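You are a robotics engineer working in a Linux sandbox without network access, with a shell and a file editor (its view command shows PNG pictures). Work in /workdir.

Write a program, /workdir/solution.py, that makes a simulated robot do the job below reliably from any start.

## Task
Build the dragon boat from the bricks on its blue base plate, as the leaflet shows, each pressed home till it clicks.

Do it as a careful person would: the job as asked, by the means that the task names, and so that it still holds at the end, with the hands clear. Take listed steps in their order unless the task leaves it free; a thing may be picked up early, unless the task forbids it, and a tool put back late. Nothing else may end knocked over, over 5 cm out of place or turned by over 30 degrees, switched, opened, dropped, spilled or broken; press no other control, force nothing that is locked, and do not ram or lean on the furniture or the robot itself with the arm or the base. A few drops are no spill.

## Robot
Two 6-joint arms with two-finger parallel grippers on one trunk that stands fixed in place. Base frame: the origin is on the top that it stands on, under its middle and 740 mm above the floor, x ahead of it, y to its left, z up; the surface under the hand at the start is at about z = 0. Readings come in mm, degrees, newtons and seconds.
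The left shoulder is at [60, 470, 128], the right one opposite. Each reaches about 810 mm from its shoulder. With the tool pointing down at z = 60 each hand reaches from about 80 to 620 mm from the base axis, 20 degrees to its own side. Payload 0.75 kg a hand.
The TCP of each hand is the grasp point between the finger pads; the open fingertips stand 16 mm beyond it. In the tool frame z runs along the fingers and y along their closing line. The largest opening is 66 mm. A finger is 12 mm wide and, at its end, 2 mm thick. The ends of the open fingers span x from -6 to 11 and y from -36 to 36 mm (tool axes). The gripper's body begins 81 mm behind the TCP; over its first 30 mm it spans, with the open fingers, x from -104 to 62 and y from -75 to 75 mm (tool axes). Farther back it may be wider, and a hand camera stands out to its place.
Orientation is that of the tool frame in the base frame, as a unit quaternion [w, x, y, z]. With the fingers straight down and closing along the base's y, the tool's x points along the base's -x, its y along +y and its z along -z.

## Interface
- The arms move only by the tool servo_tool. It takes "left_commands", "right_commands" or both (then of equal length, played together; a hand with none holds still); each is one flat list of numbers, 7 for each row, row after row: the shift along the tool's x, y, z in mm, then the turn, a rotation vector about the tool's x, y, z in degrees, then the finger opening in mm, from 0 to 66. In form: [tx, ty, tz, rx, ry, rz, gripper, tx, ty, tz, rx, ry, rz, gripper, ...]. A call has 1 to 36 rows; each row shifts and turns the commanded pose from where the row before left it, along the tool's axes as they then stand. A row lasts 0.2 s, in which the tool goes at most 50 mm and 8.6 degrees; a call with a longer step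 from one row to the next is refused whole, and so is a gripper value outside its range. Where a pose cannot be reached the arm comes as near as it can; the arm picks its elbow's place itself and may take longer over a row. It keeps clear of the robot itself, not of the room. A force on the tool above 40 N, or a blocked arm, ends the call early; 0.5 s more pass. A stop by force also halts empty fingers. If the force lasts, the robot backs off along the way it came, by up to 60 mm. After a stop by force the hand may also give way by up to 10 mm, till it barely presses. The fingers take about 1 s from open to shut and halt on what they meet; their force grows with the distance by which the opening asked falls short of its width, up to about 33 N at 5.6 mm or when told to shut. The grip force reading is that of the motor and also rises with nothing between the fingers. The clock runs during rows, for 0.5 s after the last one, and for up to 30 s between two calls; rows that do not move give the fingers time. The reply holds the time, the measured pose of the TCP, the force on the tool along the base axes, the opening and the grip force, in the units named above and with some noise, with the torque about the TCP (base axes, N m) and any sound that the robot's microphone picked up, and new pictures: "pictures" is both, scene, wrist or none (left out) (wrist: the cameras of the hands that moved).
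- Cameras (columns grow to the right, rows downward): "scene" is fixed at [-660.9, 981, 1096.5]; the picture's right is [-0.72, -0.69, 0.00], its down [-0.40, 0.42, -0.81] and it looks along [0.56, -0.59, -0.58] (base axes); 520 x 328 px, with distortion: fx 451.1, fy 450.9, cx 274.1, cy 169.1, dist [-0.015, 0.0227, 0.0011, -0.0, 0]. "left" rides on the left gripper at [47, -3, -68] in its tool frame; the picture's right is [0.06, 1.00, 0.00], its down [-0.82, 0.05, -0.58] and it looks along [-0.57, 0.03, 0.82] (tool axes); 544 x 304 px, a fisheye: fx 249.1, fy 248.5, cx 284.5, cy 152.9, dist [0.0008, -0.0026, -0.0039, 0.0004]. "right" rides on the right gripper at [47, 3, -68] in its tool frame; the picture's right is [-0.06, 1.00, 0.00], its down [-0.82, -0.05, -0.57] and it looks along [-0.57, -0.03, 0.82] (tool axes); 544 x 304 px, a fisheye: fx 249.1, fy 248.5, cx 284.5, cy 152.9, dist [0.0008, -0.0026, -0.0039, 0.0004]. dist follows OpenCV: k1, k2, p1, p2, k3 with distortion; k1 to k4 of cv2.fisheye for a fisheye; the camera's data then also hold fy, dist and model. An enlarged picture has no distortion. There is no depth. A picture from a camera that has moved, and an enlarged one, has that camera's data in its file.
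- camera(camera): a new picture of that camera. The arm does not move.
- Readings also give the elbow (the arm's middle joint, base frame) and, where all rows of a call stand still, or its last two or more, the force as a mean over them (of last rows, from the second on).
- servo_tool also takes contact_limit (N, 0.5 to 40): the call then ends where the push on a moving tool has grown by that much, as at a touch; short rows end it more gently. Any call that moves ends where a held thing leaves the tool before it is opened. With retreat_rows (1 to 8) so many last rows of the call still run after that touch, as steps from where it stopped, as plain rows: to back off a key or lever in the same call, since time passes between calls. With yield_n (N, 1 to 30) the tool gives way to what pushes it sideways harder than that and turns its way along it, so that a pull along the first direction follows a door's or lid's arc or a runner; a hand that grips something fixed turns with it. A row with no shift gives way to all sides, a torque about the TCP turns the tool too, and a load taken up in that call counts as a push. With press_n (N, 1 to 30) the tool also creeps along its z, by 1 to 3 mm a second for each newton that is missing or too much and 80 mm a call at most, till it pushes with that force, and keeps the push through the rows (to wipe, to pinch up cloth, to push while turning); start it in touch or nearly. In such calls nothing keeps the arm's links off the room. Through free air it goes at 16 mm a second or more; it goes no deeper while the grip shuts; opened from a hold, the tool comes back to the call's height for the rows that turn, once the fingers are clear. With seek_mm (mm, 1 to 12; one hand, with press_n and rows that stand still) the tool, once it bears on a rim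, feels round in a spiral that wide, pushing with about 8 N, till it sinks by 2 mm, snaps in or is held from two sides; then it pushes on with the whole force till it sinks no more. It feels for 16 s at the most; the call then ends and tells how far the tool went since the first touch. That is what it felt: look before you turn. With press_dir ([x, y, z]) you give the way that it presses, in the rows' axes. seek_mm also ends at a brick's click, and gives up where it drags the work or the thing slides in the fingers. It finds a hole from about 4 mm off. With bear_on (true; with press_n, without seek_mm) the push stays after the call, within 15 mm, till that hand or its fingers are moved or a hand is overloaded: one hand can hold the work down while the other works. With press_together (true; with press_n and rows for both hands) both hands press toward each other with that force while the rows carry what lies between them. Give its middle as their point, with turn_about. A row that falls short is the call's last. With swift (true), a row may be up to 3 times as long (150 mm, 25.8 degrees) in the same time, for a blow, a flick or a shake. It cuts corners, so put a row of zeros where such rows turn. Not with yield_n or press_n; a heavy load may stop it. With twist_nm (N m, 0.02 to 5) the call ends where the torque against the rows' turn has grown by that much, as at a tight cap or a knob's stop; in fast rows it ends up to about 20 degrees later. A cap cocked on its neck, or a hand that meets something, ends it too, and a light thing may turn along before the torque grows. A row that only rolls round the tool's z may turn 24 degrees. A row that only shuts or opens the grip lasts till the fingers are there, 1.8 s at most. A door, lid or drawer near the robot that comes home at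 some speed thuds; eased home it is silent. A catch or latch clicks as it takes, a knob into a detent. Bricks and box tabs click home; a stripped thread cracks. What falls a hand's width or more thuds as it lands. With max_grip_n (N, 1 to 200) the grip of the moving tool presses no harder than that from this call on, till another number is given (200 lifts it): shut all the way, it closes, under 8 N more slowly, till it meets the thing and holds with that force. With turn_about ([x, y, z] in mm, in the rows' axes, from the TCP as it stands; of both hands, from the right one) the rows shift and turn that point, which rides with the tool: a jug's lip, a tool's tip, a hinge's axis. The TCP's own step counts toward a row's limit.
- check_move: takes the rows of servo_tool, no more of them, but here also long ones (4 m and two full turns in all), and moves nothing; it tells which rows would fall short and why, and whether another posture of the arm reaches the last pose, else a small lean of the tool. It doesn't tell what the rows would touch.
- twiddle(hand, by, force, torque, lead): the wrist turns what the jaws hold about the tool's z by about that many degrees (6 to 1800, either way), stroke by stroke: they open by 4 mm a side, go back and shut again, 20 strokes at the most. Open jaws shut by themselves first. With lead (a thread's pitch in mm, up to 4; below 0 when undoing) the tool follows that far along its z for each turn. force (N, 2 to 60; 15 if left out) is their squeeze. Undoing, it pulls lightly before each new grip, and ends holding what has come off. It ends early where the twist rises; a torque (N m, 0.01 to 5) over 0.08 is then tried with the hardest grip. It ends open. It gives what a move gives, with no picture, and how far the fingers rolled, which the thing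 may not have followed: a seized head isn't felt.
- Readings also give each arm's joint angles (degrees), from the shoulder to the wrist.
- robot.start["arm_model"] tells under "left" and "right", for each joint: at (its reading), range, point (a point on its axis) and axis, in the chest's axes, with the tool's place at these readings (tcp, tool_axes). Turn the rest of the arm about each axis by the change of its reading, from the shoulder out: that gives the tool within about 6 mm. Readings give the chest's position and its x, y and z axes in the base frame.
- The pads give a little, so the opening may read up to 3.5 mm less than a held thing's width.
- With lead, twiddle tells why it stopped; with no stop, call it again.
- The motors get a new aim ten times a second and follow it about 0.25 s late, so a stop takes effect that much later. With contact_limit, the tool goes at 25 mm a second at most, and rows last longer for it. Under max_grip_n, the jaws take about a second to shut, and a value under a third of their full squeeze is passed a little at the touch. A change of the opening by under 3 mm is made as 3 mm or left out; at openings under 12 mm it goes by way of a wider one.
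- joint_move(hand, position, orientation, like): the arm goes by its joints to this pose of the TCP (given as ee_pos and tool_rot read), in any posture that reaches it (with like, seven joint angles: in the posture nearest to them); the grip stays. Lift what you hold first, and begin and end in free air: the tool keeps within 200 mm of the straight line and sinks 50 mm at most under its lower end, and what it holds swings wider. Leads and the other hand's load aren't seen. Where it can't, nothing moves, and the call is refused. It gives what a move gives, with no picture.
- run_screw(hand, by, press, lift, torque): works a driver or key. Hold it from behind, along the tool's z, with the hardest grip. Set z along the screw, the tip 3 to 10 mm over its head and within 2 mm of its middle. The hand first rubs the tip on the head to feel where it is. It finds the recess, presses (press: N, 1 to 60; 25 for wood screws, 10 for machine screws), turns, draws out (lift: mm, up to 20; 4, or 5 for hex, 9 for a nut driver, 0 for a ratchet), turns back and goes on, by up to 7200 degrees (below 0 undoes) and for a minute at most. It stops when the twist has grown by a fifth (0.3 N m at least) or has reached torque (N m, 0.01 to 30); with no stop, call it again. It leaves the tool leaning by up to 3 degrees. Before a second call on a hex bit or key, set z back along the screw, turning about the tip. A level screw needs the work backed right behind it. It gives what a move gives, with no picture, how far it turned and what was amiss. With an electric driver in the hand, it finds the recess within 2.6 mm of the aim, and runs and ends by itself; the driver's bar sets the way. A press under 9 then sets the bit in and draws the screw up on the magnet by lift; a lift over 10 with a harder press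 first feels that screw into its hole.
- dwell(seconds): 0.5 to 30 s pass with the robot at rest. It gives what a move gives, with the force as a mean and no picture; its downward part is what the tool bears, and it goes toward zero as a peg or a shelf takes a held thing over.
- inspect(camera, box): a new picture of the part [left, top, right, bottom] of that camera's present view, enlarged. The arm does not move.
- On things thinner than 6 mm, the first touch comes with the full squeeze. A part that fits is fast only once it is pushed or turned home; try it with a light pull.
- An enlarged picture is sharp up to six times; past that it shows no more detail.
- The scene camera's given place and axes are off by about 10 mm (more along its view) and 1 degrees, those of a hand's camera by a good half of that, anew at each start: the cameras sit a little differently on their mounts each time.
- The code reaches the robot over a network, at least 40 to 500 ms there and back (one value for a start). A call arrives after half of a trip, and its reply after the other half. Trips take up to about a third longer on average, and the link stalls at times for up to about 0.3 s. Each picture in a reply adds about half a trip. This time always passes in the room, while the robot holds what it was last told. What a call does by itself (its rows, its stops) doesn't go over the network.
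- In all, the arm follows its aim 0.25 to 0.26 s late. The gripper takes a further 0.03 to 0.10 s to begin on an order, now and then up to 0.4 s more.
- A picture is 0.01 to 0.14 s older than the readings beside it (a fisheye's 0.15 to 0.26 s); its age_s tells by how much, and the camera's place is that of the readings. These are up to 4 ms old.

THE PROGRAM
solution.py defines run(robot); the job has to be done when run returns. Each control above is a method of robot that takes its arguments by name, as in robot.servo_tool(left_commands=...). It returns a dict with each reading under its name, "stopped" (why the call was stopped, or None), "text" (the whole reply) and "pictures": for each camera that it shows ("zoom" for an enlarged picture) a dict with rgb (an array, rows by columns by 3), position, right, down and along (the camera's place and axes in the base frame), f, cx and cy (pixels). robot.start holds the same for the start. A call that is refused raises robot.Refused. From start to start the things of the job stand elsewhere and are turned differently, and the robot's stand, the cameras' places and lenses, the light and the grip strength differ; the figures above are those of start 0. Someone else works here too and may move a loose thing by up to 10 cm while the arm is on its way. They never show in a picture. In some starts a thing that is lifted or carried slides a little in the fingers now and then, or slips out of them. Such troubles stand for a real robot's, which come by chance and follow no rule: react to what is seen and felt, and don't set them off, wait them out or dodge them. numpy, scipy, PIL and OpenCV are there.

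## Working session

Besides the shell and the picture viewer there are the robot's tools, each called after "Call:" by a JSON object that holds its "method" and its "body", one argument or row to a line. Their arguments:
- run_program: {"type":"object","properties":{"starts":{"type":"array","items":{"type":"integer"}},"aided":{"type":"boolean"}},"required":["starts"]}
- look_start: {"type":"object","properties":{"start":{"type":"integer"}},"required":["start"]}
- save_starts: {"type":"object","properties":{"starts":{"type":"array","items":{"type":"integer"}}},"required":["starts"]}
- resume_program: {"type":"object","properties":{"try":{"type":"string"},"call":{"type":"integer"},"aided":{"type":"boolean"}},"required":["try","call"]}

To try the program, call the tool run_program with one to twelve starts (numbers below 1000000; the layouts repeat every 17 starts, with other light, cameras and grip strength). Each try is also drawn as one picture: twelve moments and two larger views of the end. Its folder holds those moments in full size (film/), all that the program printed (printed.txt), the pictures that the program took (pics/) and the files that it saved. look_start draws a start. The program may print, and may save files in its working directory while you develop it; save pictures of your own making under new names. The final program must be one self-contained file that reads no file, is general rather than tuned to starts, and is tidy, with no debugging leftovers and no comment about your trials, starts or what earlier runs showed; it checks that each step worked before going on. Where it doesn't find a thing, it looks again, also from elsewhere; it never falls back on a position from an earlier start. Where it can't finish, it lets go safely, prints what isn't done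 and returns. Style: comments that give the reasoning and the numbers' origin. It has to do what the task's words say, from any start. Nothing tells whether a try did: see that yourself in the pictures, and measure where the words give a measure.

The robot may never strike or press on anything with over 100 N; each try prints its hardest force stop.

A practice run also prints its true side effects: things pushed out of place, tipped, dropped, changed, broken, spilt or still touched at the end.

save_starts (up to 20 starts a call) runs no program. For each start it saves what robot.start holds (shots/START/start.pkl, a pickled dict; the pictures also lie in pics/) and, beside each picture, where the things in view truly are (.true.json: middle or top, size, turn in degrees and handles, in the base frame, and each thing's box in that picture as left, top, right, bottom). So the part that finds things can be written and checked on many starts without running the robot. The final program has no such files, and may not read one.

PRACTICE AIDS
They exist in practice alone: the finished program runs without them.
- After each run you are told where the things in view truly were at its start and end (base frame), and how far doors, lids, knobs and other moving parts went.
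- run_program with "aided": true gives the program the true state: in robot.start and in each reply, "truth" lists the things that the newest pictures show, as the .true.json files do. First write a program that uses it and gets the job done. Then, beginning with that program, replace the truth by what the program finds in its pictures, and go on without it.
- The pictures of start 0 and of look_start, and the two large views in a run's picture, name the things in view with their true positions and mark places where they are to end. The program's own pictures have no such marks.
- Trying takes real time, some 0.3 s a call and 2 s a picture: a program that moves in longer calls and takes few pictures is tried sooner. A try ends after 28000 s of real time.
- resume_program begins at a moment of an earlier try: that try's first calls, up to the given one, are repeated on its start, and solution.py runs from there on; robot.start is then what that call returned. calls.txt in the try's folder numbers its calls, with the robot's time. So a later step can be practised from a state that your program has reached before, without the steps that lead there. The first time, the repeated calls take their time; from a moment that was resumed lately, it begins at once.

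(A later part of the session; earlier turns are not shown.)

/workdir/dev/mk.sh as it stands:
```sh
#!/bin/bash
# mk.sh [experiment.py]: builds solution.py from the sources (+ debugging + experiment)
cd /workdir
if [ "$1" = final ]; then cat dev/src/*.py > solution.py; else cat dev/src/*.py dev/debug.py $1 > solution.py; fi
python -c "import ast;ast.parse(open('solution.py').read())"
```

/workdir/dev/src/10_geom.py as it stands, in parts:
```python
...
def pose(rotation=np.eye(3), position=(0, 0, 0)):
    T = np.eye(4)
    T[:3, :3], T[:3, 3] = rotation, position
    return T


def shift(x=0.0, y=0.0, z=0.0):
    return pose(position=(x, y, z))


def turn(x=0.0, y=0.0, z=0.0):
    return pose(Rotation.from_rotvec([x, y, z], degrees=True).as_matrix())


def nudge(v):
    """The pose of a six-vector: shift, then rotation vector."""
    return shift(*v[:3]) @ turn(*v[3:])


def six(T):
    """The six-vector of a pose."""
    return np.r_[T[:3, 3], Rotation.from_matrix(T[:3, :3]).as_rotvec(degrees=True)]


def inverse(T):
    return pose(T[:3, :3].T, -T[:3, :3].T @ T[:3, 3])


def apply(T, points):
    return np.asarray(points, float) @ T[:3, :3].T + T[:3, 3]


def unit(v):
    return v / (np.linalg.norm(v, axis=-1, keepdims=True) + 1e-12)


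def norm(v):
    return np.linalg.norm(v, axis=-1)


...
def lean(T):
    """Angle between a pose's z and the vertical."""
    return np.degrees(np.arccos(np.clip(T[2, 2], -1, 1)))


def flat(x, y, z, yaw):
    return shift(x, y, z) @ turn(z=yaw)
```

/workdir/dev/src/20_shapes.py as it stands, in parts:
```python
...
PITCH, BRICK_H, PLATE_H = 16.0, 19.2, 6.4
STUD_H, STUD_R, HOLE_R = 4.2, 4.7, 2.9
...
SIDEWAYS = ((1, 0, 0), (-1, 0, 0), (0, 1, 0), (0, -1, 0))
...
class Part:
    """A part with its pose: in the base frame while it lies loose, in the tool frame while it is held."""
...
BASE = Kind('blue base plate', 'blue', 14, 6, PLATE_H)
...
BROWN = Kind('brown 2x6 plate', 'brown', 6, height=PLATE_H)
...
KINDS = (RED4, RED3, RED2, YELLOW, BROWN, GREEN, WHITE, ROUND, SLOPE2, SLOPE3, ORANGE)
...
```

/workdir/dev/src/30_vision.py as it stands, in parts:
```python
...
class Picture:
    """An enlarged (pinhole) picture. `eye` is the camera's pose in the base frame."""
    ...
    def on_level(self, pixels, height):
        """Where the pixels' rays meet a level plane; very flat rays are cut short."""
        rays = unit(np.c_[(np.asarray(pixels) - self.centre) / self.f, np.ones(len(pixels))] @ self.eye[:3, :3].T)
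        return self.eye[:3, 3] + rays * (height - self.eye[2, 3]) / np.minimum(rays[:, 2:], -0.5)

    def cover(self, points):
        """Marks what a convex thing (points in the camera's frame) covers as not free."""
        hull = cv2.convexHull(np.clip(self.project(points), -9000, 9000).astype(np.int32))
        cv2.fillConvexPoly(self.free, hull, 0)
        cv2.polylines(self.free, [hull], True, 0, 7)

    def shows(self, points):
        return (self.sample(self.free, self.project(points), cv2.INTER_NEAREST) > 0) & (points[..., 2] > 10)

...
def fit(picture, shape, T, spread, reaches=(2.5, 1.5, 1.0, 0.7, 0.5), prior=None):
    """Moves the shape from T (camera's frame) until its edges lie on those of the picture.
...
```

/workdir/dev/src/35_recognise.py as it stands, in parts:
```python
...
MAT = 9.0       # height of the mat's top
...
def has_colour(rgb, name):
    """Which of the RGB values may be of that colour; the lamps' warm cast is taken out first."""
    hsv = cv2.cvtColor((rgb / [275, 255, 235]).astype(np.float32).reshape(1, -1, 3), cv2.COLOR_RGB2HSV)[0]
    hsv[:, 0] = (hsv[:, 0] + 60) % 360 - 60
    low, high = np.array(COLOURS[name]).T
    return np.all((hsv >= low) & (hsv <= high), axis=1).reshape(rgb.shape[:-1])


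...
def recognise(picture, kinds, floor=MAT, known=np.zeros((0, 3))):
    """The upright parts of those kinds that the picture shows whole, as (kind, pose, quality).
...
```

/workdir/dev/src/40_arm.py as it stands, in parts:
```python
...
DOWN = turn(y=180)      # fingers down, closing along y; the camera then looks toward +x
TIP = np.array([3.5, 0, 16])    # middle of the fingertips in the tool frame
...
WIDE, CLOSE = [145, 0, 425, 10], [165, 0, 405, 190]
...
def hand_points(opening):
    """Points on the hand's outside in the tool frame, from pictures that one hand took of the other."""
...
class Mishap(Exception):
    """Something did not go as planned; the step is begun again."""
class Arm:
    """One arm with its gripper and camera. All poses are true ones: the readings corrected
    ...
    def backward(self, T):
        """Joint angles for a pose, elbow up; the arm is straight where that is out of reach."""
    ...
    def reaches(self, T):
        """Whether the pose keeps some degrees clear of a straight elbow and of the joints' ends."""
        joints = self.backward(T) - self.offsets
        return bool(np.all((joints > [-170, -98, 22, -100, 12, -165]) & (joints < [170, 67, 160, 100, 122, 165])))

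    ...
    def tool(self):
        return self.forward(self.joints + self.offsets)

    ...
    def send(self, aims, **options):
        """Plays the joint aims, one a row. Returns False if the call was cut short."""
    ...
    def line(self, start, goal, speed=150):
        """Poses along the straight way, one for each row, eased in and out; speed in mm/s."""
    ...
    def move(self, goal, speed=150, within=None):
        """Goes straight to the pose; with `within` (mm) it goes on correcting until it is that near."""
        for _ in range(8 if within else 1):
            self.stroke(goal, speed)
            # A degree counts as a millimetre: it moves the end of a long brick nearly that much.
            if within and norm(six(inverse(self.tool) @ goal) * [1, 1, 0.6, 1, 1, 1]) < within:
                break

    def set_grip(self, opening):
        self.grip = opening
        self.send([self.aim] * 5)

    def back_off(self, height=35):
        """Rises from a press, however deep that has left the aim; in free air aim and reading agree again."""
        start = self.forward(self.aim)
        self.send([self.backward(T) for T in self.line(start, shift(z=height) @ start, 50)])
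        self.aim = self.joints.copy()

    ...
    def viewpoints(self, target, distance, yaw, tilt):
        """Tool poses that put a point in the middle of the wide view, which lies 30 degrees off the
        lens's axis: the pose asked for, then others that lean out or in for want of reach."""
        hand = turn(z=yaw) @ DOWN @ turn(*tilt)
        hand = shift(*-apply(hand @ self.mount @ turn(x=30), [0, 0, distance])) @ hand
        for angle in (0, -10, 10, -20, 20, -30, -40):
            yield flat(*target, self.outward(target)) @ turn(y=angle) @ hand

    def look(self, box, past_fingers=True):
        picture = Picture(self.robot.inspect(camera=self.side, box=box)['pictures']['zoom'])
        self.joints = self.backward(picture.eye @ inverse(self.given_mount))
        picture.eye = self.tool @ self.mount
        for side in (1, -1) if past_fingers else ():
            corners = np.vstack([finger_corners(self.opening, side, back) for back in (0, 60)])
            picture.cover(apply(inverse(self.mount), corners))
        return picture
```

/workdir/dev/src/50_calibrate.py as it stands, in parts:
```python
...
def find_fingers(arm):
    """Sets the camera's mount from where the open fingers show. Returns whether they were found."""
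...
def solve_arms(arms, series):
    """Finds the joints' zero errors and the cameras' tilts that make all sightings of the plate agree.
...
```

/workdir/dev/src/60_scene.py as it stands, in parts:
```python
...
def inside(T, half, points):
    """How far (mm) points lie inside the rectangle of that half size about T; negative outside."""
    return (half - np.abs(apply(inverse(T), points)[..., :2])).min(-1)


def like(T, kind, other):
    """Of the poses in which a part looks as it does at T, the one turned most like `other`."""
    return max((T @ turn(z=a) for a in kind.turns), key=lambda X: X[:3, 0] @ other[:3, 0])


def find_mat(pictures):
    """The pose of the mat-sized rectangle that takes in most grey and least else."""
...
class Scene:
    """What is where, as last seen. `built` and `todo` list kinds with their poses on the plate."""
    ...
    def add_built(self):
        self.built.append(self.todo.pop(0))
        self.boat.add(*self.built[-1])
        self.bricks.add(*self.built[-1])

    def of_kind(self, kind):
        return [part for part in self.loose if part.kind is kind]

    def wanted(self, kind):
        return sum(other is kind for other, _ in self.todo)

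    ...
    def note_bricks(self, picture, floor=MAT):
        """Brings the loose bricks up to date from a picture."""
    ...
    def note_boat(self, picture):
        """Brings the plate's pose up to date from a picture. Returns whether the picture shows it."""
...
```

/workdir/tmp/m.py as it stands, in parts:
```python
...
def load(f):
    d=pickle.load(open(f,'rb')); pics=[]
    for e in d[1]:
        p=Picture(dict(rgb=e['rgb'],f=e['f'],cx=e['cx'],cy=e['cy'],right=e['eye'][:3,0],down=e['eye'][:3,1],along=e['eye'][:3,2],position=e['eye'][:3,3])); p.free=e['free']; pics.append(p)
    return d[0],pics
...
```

```bash
cd /workdir && cat > dev/src/70_plan.py <<'E'


# ---------------------------------------------------------------- planning
ABOVE = 30      # height from which a brick is lined up: its underside clears a neighbour's studs (23.4)


def grip_at(point, yaw=0, tilt=0):
    """The tool's pose in a part's frame: the fingertips at that point, leaning about their closing line."""
    return flat(*point, yaw) @ DOWN @ turn(y=tilt) @ shift(*-TIP)


def grip_point(kind):
    """Where the fingertips hold a brick: over the middle of what will bear it, and above the studs beside
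    its place. Only the thin oars have to be taken lower."""
    return np.array([-PITCH / 2 if kind.columns == 3 else 0, 0, 2.5 if kind is BROWN else 7])


def width_in(kind, grip):
    """A part's size along the closing line."""
    return np.ptp(kind.extremes @ grip[:3, 1])


def fit_to_press(kind, grip):
    """Whether a brick so held can be pressed home: upright, across its rows and near the right point."""
    off = np.abs(apply(grip, TIP) - grip_point(kind))
    return lean(grip) > 172 and abs(grip[1, 1]) > 0.97 and off[0] < 6 and off[2] < (2 if kind is BROWN else 5)


def can_work(arm, G):
    """Whether the arm reaches a tool pose and the way in to it."""
    return arm.reaches(G) and arm.reaches(G @ shift(z=-45))


def can_press(arm, kind, grip, place):
    return fit_to_press(kind, grip) and can_work(arm, place @ grip)


def opening_for(scene, G, width, part=None):
    """The widest opening, 3 to 8 mm a side, that leaves the hand clear of other things, and the room left."""
    for opening in np.minimum(width + np.array([16, 12, 9, 6]), 66):
        room = scene.room([G, G @ shift(z=-15)], hand_points(opening), part).min()
        if room > 2.5:
            break
    return opening, room


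class Hold:
    """A way for an arm to take a part. `T` is the part's pose, turned as the grip has it."""

    def __init__(self, arm, part, T, grip):
        self.arm, self.part, self.T, self.grip = arm, part, T, grip


def holds(arms, part, tilts=(0,), yaws=(0, 180)):
    """Yields the ways to take an upright brick that are within reach."""
    for angle, yaw, tilt in itertools.product(part.kind.turns, yaws, tilts):
        T, grip = part.T @ turn(z=angle), grip_at(grip_point(part.kind) * [yaw % 180 == 0, 1, 1], yaw, tilt)
        if width_in(part.kind, grip) < 56:
            yield from (Hold(arm, part, T, grip) for arm in arms if can_work(arm, T @ grip))


def choose_hold(scene, arms, parts, place=None):
    """The best way to take one of the parts toward that place; None if none is in reach.

    A leaning hand reaches farther, and a crosswise one may fit where the other does not; such a hold
    only serves to put the brick somewhere handier.
    """
    def cost(hold):
        arm, kind, G = hold.arm, hold.part.kind, hold.T @ hold.grip
        # In rising order of weight: little wrist roll and lean, the brick and its place near the arm, room
        # for the fingers, no need to pass it on, and a brick that fell on the plate before any other.
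        total = (abs(arm.backward(G)[5]) / 50 + (180 - lean(hold.grip)) / 5 + norm(G[:3, 3] - arm.shoulder) / 100
                 + 10 * max(0, 2.5 - opening_for(scene, G, width_in(kind, hold.grip), hold.part)[1]))
        if place is not None:
            total += norm(place[:3, 3] - arm.shoulder) / 10 + 50 * (not can_press(arm, kind, hold.grip, place))
        return total - 300 * (inside(scene.plate, BASE.half, hold.part.middle) > 0)

    options = [hold for part in parts for hold in holds(arms, part, (0, 15, -15, 30, -30), (0, 90, 180, 270))]
    return min(options, key=cost, default=None)


def lies_well(scene, plate):
    """Whether the plate lies level with the mat under the boat's whole keel and 28 mm round it, so that
    no press can tip it."""
    keel = apply(plate, [[x, 0, 0] for x in (-6 * PITCH, 6 * PITCH)])
    return lean(plate) < 2.5 and inside(scene.mat, MAT_HALF, keel).min() > 28


def in_the_way(scene, plate):
    """The loose bricks that are within 6 mm of the plate's outline, were it to lie there."""
    return [part for part in scene.loose
            if inside(plate, BASE.half, apply(part.T, part.kind.points[::3])).max() > -6]


def choose_berth(scene):
    """A new pose for the plate: near the old one, square between the arms, with few bricks to be cleared."""
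    options = []
    for x, y, yaw in itertools.product(range(180, 330, 5), range(-120, 121, 10), range(-115, -64, 5)):
        T = flat(x, y, MAT, yaw)
        if lies_well(scene, shift(x=-8) @ T):
            options.append((norm(T[:2, 3] - scene.plate[:2, 3]) + 2 * abs(y) + 1.5 * abs(yaw + 90), T))
    options.sort(key=lambda option: option[0])
    return min(options[:600], key=lambda option: option[0] + 60 * len(in_the_way(scene, option[1])))[1]


def free_spots(scene, arm, near, berth):
    """Yields poses on the mat in which the arm can put down its load, those nearest to a point first."""
    kind, grip = arm.load.kind, inverse(arm.load.T)
    x, y = np.mgrid[-MAT_HALF[0]:MAT_HALF[0]:10, -MAT_HALF[1]:MAT_HALF[1]:10]
    points = apply(scene.mat, np.c_[x.ravel(), y.ravel(), 0 * x.ravel()])
    points = points[scene.room([shift(*point) for point in points], [[0, 0, 3]]) > kind.half.min() + 6]
    outline = kind.points[~kind.bright.any(1)][::2]
    hand = hand_points(width_in(kind, grip) + 8)
    for point, yaw in itertools.product(points[np.argsort(norm(points - near))], range(0, 360, 30)):
        T = flat(*point, yaw)
        if (inside(scene.mat, MAT_HALF, apply(T, outline / 2)).min() > 8 and can_work(arm, T @ grip)
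                and inside(berth, BASE.half, apply(T, outline)).max() < -12
                and scene.room([T], outline)[0] > 6 and scene.room([T @ grip], hand)[0] > 4):
            yield T


def choose_spot(scene, arms, arm, berth):
    """Where to put down the arm's load: if possible where an arm can take it straight to its place,
    even if it ends 8 mm farther from that arm than meant. The plate lies, or is to lie, at `berth`."""
    kind = arm.load.kind
    place = berth @ next(slot for other, slot in scene.todo if other is kind)
    spots = list(itertools.islice(free_spots(scene, arm, (2 * place[:3, 3] + arm.tool[:3, 3]) / 3, berth), 1500))
    for T in spots:
        for hold in holds(arms, Part(kind, T)):
            G = hold.T @ hold.grip
            if (can_press(hold.arm, kind, hold.grip, place) and opening_for(scene, G, 2 * PITCH)[1] > 2.5
                    and can_work(hold.arm, shift(*8 * unit(G[:3, 3] - hold.arm.shoulder)) @ G)):
                return T
    return spots[0] if spots else None
E
cat > dev/src/80_builder.py <<'E'


# ---------------------------------------------------------------- building
# Looks that cover the mat and its surroundings; each takes in about 300 mm.
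SURVEY = [np.array([x, side * y, MAT]) for side in (1, -1)
          for x, y in ((190, 70), (190, 210), (230, 350), (400, 350), (400, 210), (400, 70))]
# (distance, yaw, tilt) of the looks at the plate that tell the arms' errors: they work every joint.
CALIBRATION_VIEWS = ((270, 0, (0, 0)), (230, 60, (0, 0)), (230, -60, (0, 0)), (230, 0, (18, 0)), (230, 0, (-18, 0)),
                     (240, 20, (0, -20)), (230, -20, (0, 15)), (240, 120, (0, -10)), (240, -120, (0, -10)))
# Where, from a brick's place (mm along and across the boat), successive presses begin.
PRESS_STARTS = ((0, 0), (0, 0), (1.5, 0), (-1.5, 0), (0, 1.2), (0, -1.2))


class Unfinished(Exception):
    """The job cannot be carried on."""


def off_by(T, goal):
    """How far a pose is from its goal. A degree counts as a millimetre, as it moves the end of a long
    brick nearly that much; height matters less."""
    return norm(six(inverse(goal) @ T) * [1, 1, 0.6, 1, 1, 1])


class Builder:
    def __init__(self, robot):
        self.scene = Scene()
        self.arms = [Arm(robot, 'left'), Arm(robot, 'right')]

    # ------------------------------------------------------------ getting about

    def go(self, arm, goal):
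        """Moves to a pose, as low as leaves 12 mm between the hand, its load and all that is known."""
        points, skip = hand_points(max(arm.grip, arm.opening)), None
        if arm.load:
            points = np.vstack([points, apply(arm.load.T, arm.load.kind.points[::3])])
            skip = self.scene.boat if arm.load.kind is self.scene.boat else None
        routes = []
        for height in np.arange(min(arm.tool[2, 3], goal[2, 3]), 330, 8):
            up, over = (shift(z=max(0, height - T[2, 3])) @ T for T in (arm.tool, goal))
            routes.append((min(self.scene.room([up] + arm.line(up, over, 80), points, skip).min(), 12), up, over))
            if routes[-1][0] == 12:
                break
        _, up, over = max(routes, key=lambda route: round(route[0]))
        for T in (up, over, goal):
            if off_by(arm.tool, T) > 3:
                arm.move(T)

    def park(self, arm):
        home = flat(260, 340 * arm.sign, 220, 0) @ DOWN
        if off_by(arm.tool, home) > 40:
            self.go(arm, home)

    def travel(self, arm, goal):
        """Only one arm is over the work at a time."""
        self.park(next(other for other in self.arms if other is not arm))
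        self.go(arm, goal)

    def nearest(self, point):
        return min(self.arms, key=lambda arm: (not arm.load, norm(point - arm.shoulder)))

    # ------------------------------------------------------------ looking

    def look_at(self, arm, target, distance=260, yaw=0, tilt=(0, 0)):
        """A wide picture of the target, or None if the arm has no safe pose for it."""
        for T in arm.viewpoints(target, distance, yaw, tilt):
            if arm.reaches(T) and T[2, 3] > 90 and self.scene.room([T], hand_points(66))[0] > 20:
                self.travel(arm, T)
                return arm.look(WIDE)
        return None

    def find_boat(self):
        """Looks for the plate where it last was, then all over the mat, following any blue that shows."""
        scene = self.scene
        for target in ([] if scene.plate is None else [scene.plate[:3, 3]]) + SURVEY:
            for _ in range(2):
                picture = self.look_at(self.nearest(target), target, 290)
                if picture is None:
                    break
                if scene.note_boat(picture):
                    return picture
                blue = np.argwhere(has_colour(picture.rgb, 'blue') & (picture.free > 0))[:, ::-1]
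                if len(blue) < 2000:
                    break
                target = np.median(picture.on_level(blue, MAT), 0)
                if scene.plate is not None:
                    scene.plate = pose(scene.plate[:3, :3], target)
        raise Unfinished('the base plate is not to be found')

    def calibrate(self):
        """Works out each camera's mount from its fingers, and the joints' errors from looks at the plate."""
        for arm in self.arms:
            self.park(arm)
            for distance in (230, 180, 280, 200):
                self.look_at(arm, SURVEY[1] * [1.5, arm.sign, 1], distance)
                if find_fingers(arm):
                    break
            else:
                raise Unfinished(f'the {arm.side} camera does not show its fingers')
        self.find_boat()
        sightings = []
        for arm, view in itertools.product(self.arms, CALIBRATION_VIEWS):
            picture = self.look_at(arm, self.scene.plate[:3, 3], *view)
            if picture and self.scene.note_boat(picture):
                sightings.append((arm, arm.joints, inverse(picture.eye) @ self.scene.plate))
                self.scene.plate, worst = solve_arms(self.arms, [sightings])
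            elif picture:
                self.find_boat()
        if any(sum(seer is arm for seer, _, _ in sightings) < 3 for arm in self.arms):
            raise Unfinished('the base plate does not show well enough to calibrate the arms')
        if worst > 3:
            # The plate was moved between two of the looks, or one of them misled: find out which.
            groupings = ([[sightings[:n], sightings[n:]] for n in range(1, len(sightings))]
                         + [[sightings[:n] + sightings[n + 1:]] for n in range(len(sightings))])
            solve_arms(self.arms, min(groupings, key=lambda series: solve_arms(self.arms, series)[1]))
            self.find_boat()

    def survey(self):
        pictures = []
        for target in SURVEY[::-1]:
            picture = self.look_at(self.nearest(target), target)
            if picture:
                self.scene.note_bricks(picture)
                pictures.append(picture)
        self.scene.mat = find_mat(pictures)
        return pictures

    def search(self, kind):
        self.survey()

    # ------------------------------------------------------------ handling

    def take(self, hold):
        """Closes in on a part, looking again at each stage, and grips and lifts it."""
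        arm, part, T, grip = hold.arm, hold.part, hold.T, hold.grip
        scene, kind = self.scene, part.kind
        width = width_in(kind, grip)
        arm.grip = 66
        self.travel(arm, T @ grip @ shift(z=-45))
        found = [like(X, kind, T) for _, X, _ in recognise(arm.look(CLOSE), [kind], T[2, 3])]
        found = [X for X in found if off_by(X, T) < 20]
        if found:
            T = found[0]
        arm.grip = opening_for(scene, T @ grip, width, part)[0]
        for height in (45, 24, 0):
            for _ in range(3):
                if height < 45:
                    arm.move(T @ grip @ shift(z=-height), 60, within=0.9)
                T, quality = fit_in_place(arm.look(CLOSE), kind, T, (3, 3, 3, 3, 3, 3))
                if quality < 0.55:
                    scene.loose.remove(part)
                    raise Mishap(f'the {kind.name} is not where it was seen')
                part.T = T
                if height == 45 or off_by(arm.tool, T @ grip @ shift(z=-height)) < 1.5:
                    break
            else:
                if off_by(arm.tool, T @ grip @ shift(z=-height)) > 4:
                    raise Mishap(f'the fingers do not get down to the {kind.name}')
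        # Closing centres the part and squares it to the pads; the rest of its offset stays.
        offset = six(inverse(arm.tool) @ T @ grip) * [1, 0, 1, 0, 1, kind.form == 'round']
        arm.set_grip(0)
        scene.loose.remove(part)
        arm.load = Part(kind, nudge(offset) @ inverse(grip))
        if abs(arm.opening + 1.5 - width) > 3.5:    # the pads give by about 1.5 mm
            raise Mishap(f'the fingers did not close properly on the {kind.name}')
        arm.move(shift(z=ABOVE) @ arm.tool, 80)
        arm.look(CLOSE)

    def let_go(self, arm, play=12):
        """Opens by that much and rises clear. Returns what was held, with its pose in the base frame."""
        part, arm.load = Part(arm.load.kind, arm.tool @ arm.load.T), None
        arm.set_grip(min(arm.opening + 1.5 + play, 66))
        arm.move(arm.tool @ shift(z=-ABOVE), 60)
        return part

    def put_down(self, arm, berth):
        spot = choose_spot(self.scene, self.arms, arm, berth)
        if spot is None:
            raise Unfinished(f'there is no room to put down the {arm.load.kind.name}')
        self.travel(arm, shift(z=ABOVE) @ spot @ inverse(arm.load.T))
        picture = arm.look(CLOSE)
        self.scene.note_bricks(picture)
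        arm.move(spot @ inverse(arm.load.T), 60)
        self.scene.loose.append(self.let_go(arm, 8))
        self.scene.note_bricks(arm.look(CLOSE))

    def line_up(self, arm, place, within):
        """Brings the load to a pose on the plate by eye: one picture shows both, so the arm's errors drop out."""
        for _ in range(4):
            arm.move(self.scene.plate @ place @ inverse(arm.load.T), 60, within=0.7 * within)
            miss = off_by(self.watch(arm), place)
            if miss < within or not fit_to_press(arm.load.kind, inverse(arm.load.T)):
                break
        if miss > 3 * within:
            raise Mishap(f'the {arm.load.kind.name} does not line up with its place')

    def watch(self, arm):
        """The load's pose on the plate, from a new picture."""
        if not self.scene.note_boat(arm.look(CLOSE)):
            raise Mishap('the boat is not where it was seen')
        return inverse(self.scene.plate) @ arm.tool @ arm.load.T

    def press_home(self, arm):
        scene = self.scene
        kind, slot = scene.todo[0]
        # A brick that rubs its neighbour on the way down shoves the light plate about: keep 2 mm off.
        beside = scene.bricks.holds(apply(slot, [-kind.half[0] - 2, 0, kind.height / 2]))
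        self.travel(arm, shift(z=ABOVE) @ scene.plate @ slot @ inverse(arm.load.T))
        self.watch(arm)
        for along, across in PRESS_STARTS:
            start = shift(2 + max(along, 0) if beside else along, across) @ slot
            self.line_up(arm, shift(z=ABOVE - 3 if beside else 14) @ start, 1.6)
            self.line_up(arm, shift(z=STUD_H + 2.8) @ start, 1.2)
            arm.send([arm.aim] * 10, press_n=30, seek_mm=4)
            clicked, seated = 'click' in arm.reply['text'], arm.reply['stopped']
            if clicked:
                break
            arm.back_off()
            self.watch(arm)
        else:
            raise Mishap(f'the {kind.name} does not go home')
        self.watch(arm)
        self.let_go(arm, 3.5 if kind is BROWN else 12)
        scene.add_built()
        self.watch_built(arm)

    def watch_built(self, arm):
        picture = arm.look(CLOSE)
        self.scene.note_boat(picture)
        kind, slot = self.scene.built[-1]
        T, quality = fit_in_place(picture, kind, self.scene.plate @ slot, (3, 3, 3, 3, 3, 3))
        return six(inverse(self.scene.plate @ slot) @ T), quality

    def carry_plate(self, berth):
        """Lifts the bare plate by its middle studs and lays it at the berth."""
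        scene = self.scene
        berth = like(berth, BASE, scene.plate)
        grips = [grip_at((0, 0, PLATE_H + 0.8), yaw) for yaw in range(0, 360, 90)]
        options = [(arm, grip) for arm in self.arms for grip in grips
                   if all(can_work(arm, T @ grip) and scene.room([T @ grip], hand_points(62), scene.boat)[0] > 5
                          for T in (scene.plate, berth))]
        arm, grip = min(options, key=lambda o: abs(o[0].backward(berth @ o[1])[5]) + norm(scene.plate[:3, 3] - o[0].shoulder))
        arm.grip = 61
        self.travel(arm, scene.plate @ grip @ shift(z=-45))
        for height in (45, 10, 10, 0, 0):
            arm.move(scene.plate @ grip @ shift(z=-height), 60, within=0.8)
            if not scene.note_boat(arm.look(CLOSE)):
                raise Mishap('the plate is not where it was seen')
        arm.set_grip(0)
        held = inverse(arm.tool) @ scene.plate
        arm.move(shift(z=15) @ arm.tool, 40)
        scene.note_boat(arm.look(CLOSE))
        arm.move(shift(z=15) @ berth @ inverse(held), 60)
        arm.move(berth @ inverse(held), 40)
        arm.set_grip(62)
        arm.move(shift(z=45) @ arm.tool, 60)
        scene.plate = berth
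        self.find_boat()
        scene.plate = like(scene.plate, BASE, turn(z=-90))

    # ------------------------------------------------------------ the job

    def step(self):
        """Does the one thing that is due next, going by what is held and where things were last seen."""
        scene = self.scene
        kind, slot = scene.todo[0]
        berth = scene.plate if lies_well(scene, scene.plate) else choose_berth(scene)
        holder = next((arm for arm in self.arms if arm.load), None)
        if holder:
            if (berth is scene.plate and holder.load.kind is kind
                    and can_press(holder, kind, inverse(holder.load.T), berth @ slot)):
                self.press_home(holder)
            else:
                self.put_down(holder, berth)
        elif berth is not scene.plate:
            if in_the_way(scene, berth):
                self.take(choose_hold(scene, self.arms, in_the_way(scene, berth)))
            else:
                self.carry_plate(berth)
        else:
            if len(scene.of_kind(kind)) < scene.wanted(kind):
                self.search(kind)
            hold = choose_hold(scene, self.arms, scene.of_kind(kind), berth @ slot)
            if hold is None:
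                raise Unfinished(f'no {kind.name} is to be found within reach')
            self.take(hold)

    def recover(self):
        for arm in self.arms:
            if arm.tool[2, 3] < 200:
                arm.back_off()
            if arm.load and arm.opening < 8:
                arm.load = None
                arm.set_grip(66)
        self.find_boat()

    def build(self):
        self.calibrate()
        self.survey()
        tries = 0
        while self.scene.todo:
            left, tries = len(self.scene.todo), tries + 1
            if tries > 16:
                raise Unfinished(f'the {self.scene.todo[0][0].name} could not be put in its place')
            try:
                self.step()
            except Mishap as mishap:
                print(f'Trying again: {mishap}.')
                self.recover()
            tries *= len(self.scene.todo) == left
E
cat > dev/src/90_run.py <<'E'


def run(robot):
    builder = Builder(robot)
    try:
        builder.build()
        print('The dragon boat is built.')
    except Unfinished as reason:
        print(f'Not finished: {reason}.')
    for arm in builder.arms:
        builder.park(arm)
E
python - <<'E'
p='/workdir/dev/src/40_arm.py'; s=open(p).read()
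s=s.replace('''            picture.cover(apply(inverse(self.mount), corners))
        return picture
''','''            picture.cover(apply(inverse(self.mount), corners))
        if self.load:
            if box is CLOSE:
                self.track_load(picture)
            picture.cover(apply(inverse(self.mount) @ self.load.T, self.load.kind.extremes))
        return picture

    def track_load(self, picture):
        """Finds how the load sits in the fingers now. It can slide and turn in the pads' plane only."""
        kind, before = self.load.kind, self.load.T
        axes = np.abs(before[:3, :3].T)
        spread = np.r_[axes @ [4, 0.4, 4], axes @ [0.6, 6, 5 if kind.form == 'round' else 0.6]]
        fits = []
        for slides in ([(0, 0, 0)] + [(3 * x, 3 * z, 0) for x, z, _ in SIDEWAYS] + [(0, 0, 5), (0, 0, -5)],
                       itertools.product(range(-12, 13, 4), range(-8, 13, 4), range(-30, 31, 10))):
            for x, z, pitch in slides:
                start = shift(*TIP + [x, 0, z]) @ turn(y=pitch) @ shift(*-TIP) @ before
                T, quality = fit(picture, kind, inverse(self.mount) @ start, spread, (1.8, 1.2, 0.8, 0.5))
                # Where two fit alike, it has not moved.
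                fits.append((quality - 0.03 * min(norm(six(inverse(before) @ self.mount @ T)) / 3, 1), self.mount @ T))
            quality, T = max(fits, key=lambda entry: entry[0])
            if quality > 0.62:
                self.load.T = T
                return quality
        raise Mishap(f'the {kind.name} does not show in the fingers')
''')
open(p,'w').write(s)
E
cat > dev/debug.py <<'E'


# ---- development only
import pickle, time, functools
np.set_printoptions(precision=1, suppress=True, linewidth=250)
LOG=open('log.txt','w'); B=[None]; NPIC=[0]; PICS=[]; CALLS=[0]
def log(*a): print('%4d'%CALLS[0],*a,file=LOG,flush=True)
def hook(cls,name,before=None,after=None):
    f=getattr(cls,name) if cls else globals()[name]
    def g(*a,**k):
        if before: before(*a,**k)
        try: r=f(*a,**k)
        except (Mishap,Unfinished) as e:
            if not hasattr(e,'logged'): e.logged=1; log('  !!',name,e)
            raise
        if after: after(r,*a,**k)
        return r
    setattr(cls,name,g) if cls else globals().__setitem__(name,g)
def extra(r): return [l[:170] for l in r['text'].split('\n') if not l.startswith(('left_','right_','chest','clock','left joints','right joints'))]
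class Counted:
    def __init__(s,r): s._r=r; s.start=r.start; s.Refused=r.Refused
    def __getattr__(s,n):
        f=getattr(s._r,n)
        def g(**k): CALLS[0]+=1; return f(**k)
        return g
_init=Builder.__init__
def init(s,robot): _init(s,Counted(robot)); B[0]=s
Builder.__init__=init
def sent(r,arm,aims,**o):
    x=extra(arm.reply)
    if x or o: log('   send',o,'t%.0f'%arm.reply['clock'],'F',arm.reply[arm.side+'_wrist_force'],'g',arm.opening,x)
hook(Arm,'send',after=sent)
_P=Picture.__init__
def pinit(s,shot): _P(s,shot); s.n=CALLS[0]; PICS.append(s); del PICS[:-3]
Picture.__init__=pinit
def keep(p):
    sc=B[0].scene; arm=p.arm
    cv2.imwrite('p%04d.jpg'%p.n,p.rgb[...,::-1],[1,96])
    META[p.n]=dict(f=p.f,c=p.centre,eye=p.eye,tool=arm.tool,mount=arm.mount,opening=arm.opening,side=arm.side,plate=sc.plate,built=len(sc.built),load=arm.load and (arm.load.kind.name,arm.load.T),loose=[(q.kind.name,q.T) for q in sc.loose],mat=sc.mat)
META={}
def looked(p,arm,box,**k): p.arm=arm; keep(p)
hook(Arm,'look',after=looked)
Q=[0,0]
def tracked(q,arm,p): Q[0]=q
hook(Arm,'track_load',after=tracked)
_fip=fit_in_place
def fit_in_place(p,shape,T,spread,**o):
    r=_fip(p,shape,T,spread,**o); Q[1]=r[1]; return r
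def inhand(arm):
    g=inverse(arm.load.T); return np.r_[apply(g,TIP)-grip_point(arm.load.kind),np.degrees(g[:2,2])]
hook(Builder,'watch',after=lambda r,s,arm:log('    rel',six(inverse(s.scene.todo[0][1])@r),'hand',inhand(arm),'q %.2f %.2f'%tuple(Q),'plate',six(s.scene.plate)[[0,1,2,5]]))
hook(Builder,'watch_built',after=lambda r,s,arm:log('  BUILT',len(s.scene.built),r[0],'%.2f'%r[1]))
hook(Builder,'take',before=lambda s,h:log('take',h.arm.side,h.part.kind.name,six(h.T),'grip',six(h.grip@shift(*TIP)@DOWN)),after=lambda r,s,h:log('    held',inhand(h.arm),'q %.2f'%Q[0],'g',h.arm.opening))
hook(Builder,'press_home',before=lambda s,a:log('press',a.side,a.load.kind.name))
hook(Builder,'put_down',before=lambda s,a,b:log('put_down',a.side,a.load.kind.name))
hook(Builder,'carry_plate',before=lambda s,b:log('carry_plate',six(s.scene.plate),six(b)),after=lambda r,s,b:log('  plate',six(s.scene.plate)))
hook(Builder,'calibrate',after=lambda r,s:log('calibrated',six(s.scene.plate),[a.offsets for a in s.arms]))
hook(Builder,'survey',after=lambda r,s:log('survey',len(s.scene.loose),'missing',[k.name for k in KINDS if len(s.scene.of_kind(k))<s.scene.wanted(k)]))
hook(Builder,'search',before=lambda s,k:log('search',k.name))
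hook(Builder,'find_boat',after=lambda r,s:log('find_boat',six(s.scene.plate)))
hook(Builder,'step')
_run=run
def run(robot):
    t=time.process_time()
    try: _run(robot)
    finally: pickle.dump(META,open('meta.pkl','wb')); log('cpu %.0f'%(time.process_time()-t))
E
dev/mk.sh
```

```text
(no output)
```

Call:
{"method": "run_program", "body": {
  "starts": [0]
}}

```text
start 0: the program ran to its end; ended at 3058 s after 1284 calls; force stops 0; side effects: dragon is still touched; picture: runs/018_start0/film.png
truly, at the start (base frame, mm): blue base plate middle [221.0, -2.0, 14.0], turned 90.0 degrees; red two-by-four brick middle [314.0, 196.0, 21.0], turned 88.0 degrees; red two-by-two brick middle [409.0, -178.0, 21.0], turned 28.0 degrees; red two-by-four brick middle [229.0, 164.0, 21.0], turned 67.0 degrees; yellow two-by-four brick middle [315.0, -221.0, 21.0], turned 87.0 degrees; yellow two-by-four brick middle [379.0, 150.0, 21.0], turned -154.0 degrees; yellow two-by-four brick middle [398.0, -239.0, 21.0], turned 162.0 degrees; brown two-by-six building plate middle [298.0, -334.0, 14.0], turned 147.0 degrees; brown two-by-six building plate middle [374.0, -89.0, 14.0], turned 90.0 degrees; white two-by-two brick middle [270.0, 267.0, 21.0], turned -86.0 degrees; white two-by-two brick middle [403.0, 212.0, 21.0], turned 68.0 degrees; green two-by-two brick middle [354.0, 48.0, 21.0], turned 168.0 degrees; green two-by-two brick middle [427.0, 264.0, 21.0], turned 2.0 degrees; beige round brick middle [425.0, -13.0, 21.0], turned -70.0 degrees; beige round brick middle [449.0, -91.0, 21.0], turned 129.0 degrees; green two-by-two sloped brick middle [297.0, 360.0, 21.0], turned 138.0 degrees
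truly, at the end (base frame, mm): blue base plate middle [219.0, 25.0, 14.0], turned 89.0 degrees; red two-by-four brick middle [218.0, -23.0, 27.0], turned 89.0 degrees; red two-by-two brick middle [218.0, 25.0, 27.0], turned 89.0 degrees; red two-by-four brick middle [219.0, 73.0, 27.0], turned -91.0 degrees; yellow two-by-four brick middle [218.0, 25.0, 46.0], turned 89.0 degrees; yellow two-by-four brick middle [219.0, 89.0, 46.0], turned 89.0 degrees; yellow two-by-four brick middle [218.0, -39.0, 46.0], turned -91.0 degrees; brown two-by-six building plate middle [219.0, 57.0, 59.0], turned -1.0 degrees; brown two-by-six building plate middle [218.0, 9.0, 59.0], turned 179.0 degrees; white two-by-two brick middle [219.0, 57.0, 72.0], turned 89.0 degrees; white two-by-two brick middle [218.0, 9.0, 72.0], turned 180.0 degrees; green two-by-two brick middle [354.0, 49.0, 21.0], turned 168.0 degrees; green two-by-two brick middle [235.0, 88.0, 65.0], turned 89.0 degrees; beige round brick middle [425.0, -12.0, 21.0], turned -70.0 degrees; beige round brick middle [449.0, -90.0, 21.0], turned 129.0 degrees; green two-by-two sloped brick middle [251.0, 342.0, 205.0], turned 180.0 degrees
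Trying again: the boat is not where it was seen.
Trying again: the boat is not where it was seen.
Trying again: the boat is not where it was seen.
Trying again: the boat is not where it was seen.
Trying again: the boat is not where it was seen.
Trying again: the boat is not where it was seen.
Trying again: the boat is not where it was seen.
Trying again: the boat is not where it was seen.
Trying again: the boat is not where it was seen.
Trying again: the boat is not where it was seen.
Trying again: the boat is not where it was seen.
Trying again: the boat is not where it was seen.
Trying again: the boat is not where it was seen.
Trying again: the boat is not where it was seen.
Trying again: the boat is not where it was seen.
Not finished: the green 2x2 slope could not be put in its place.
```

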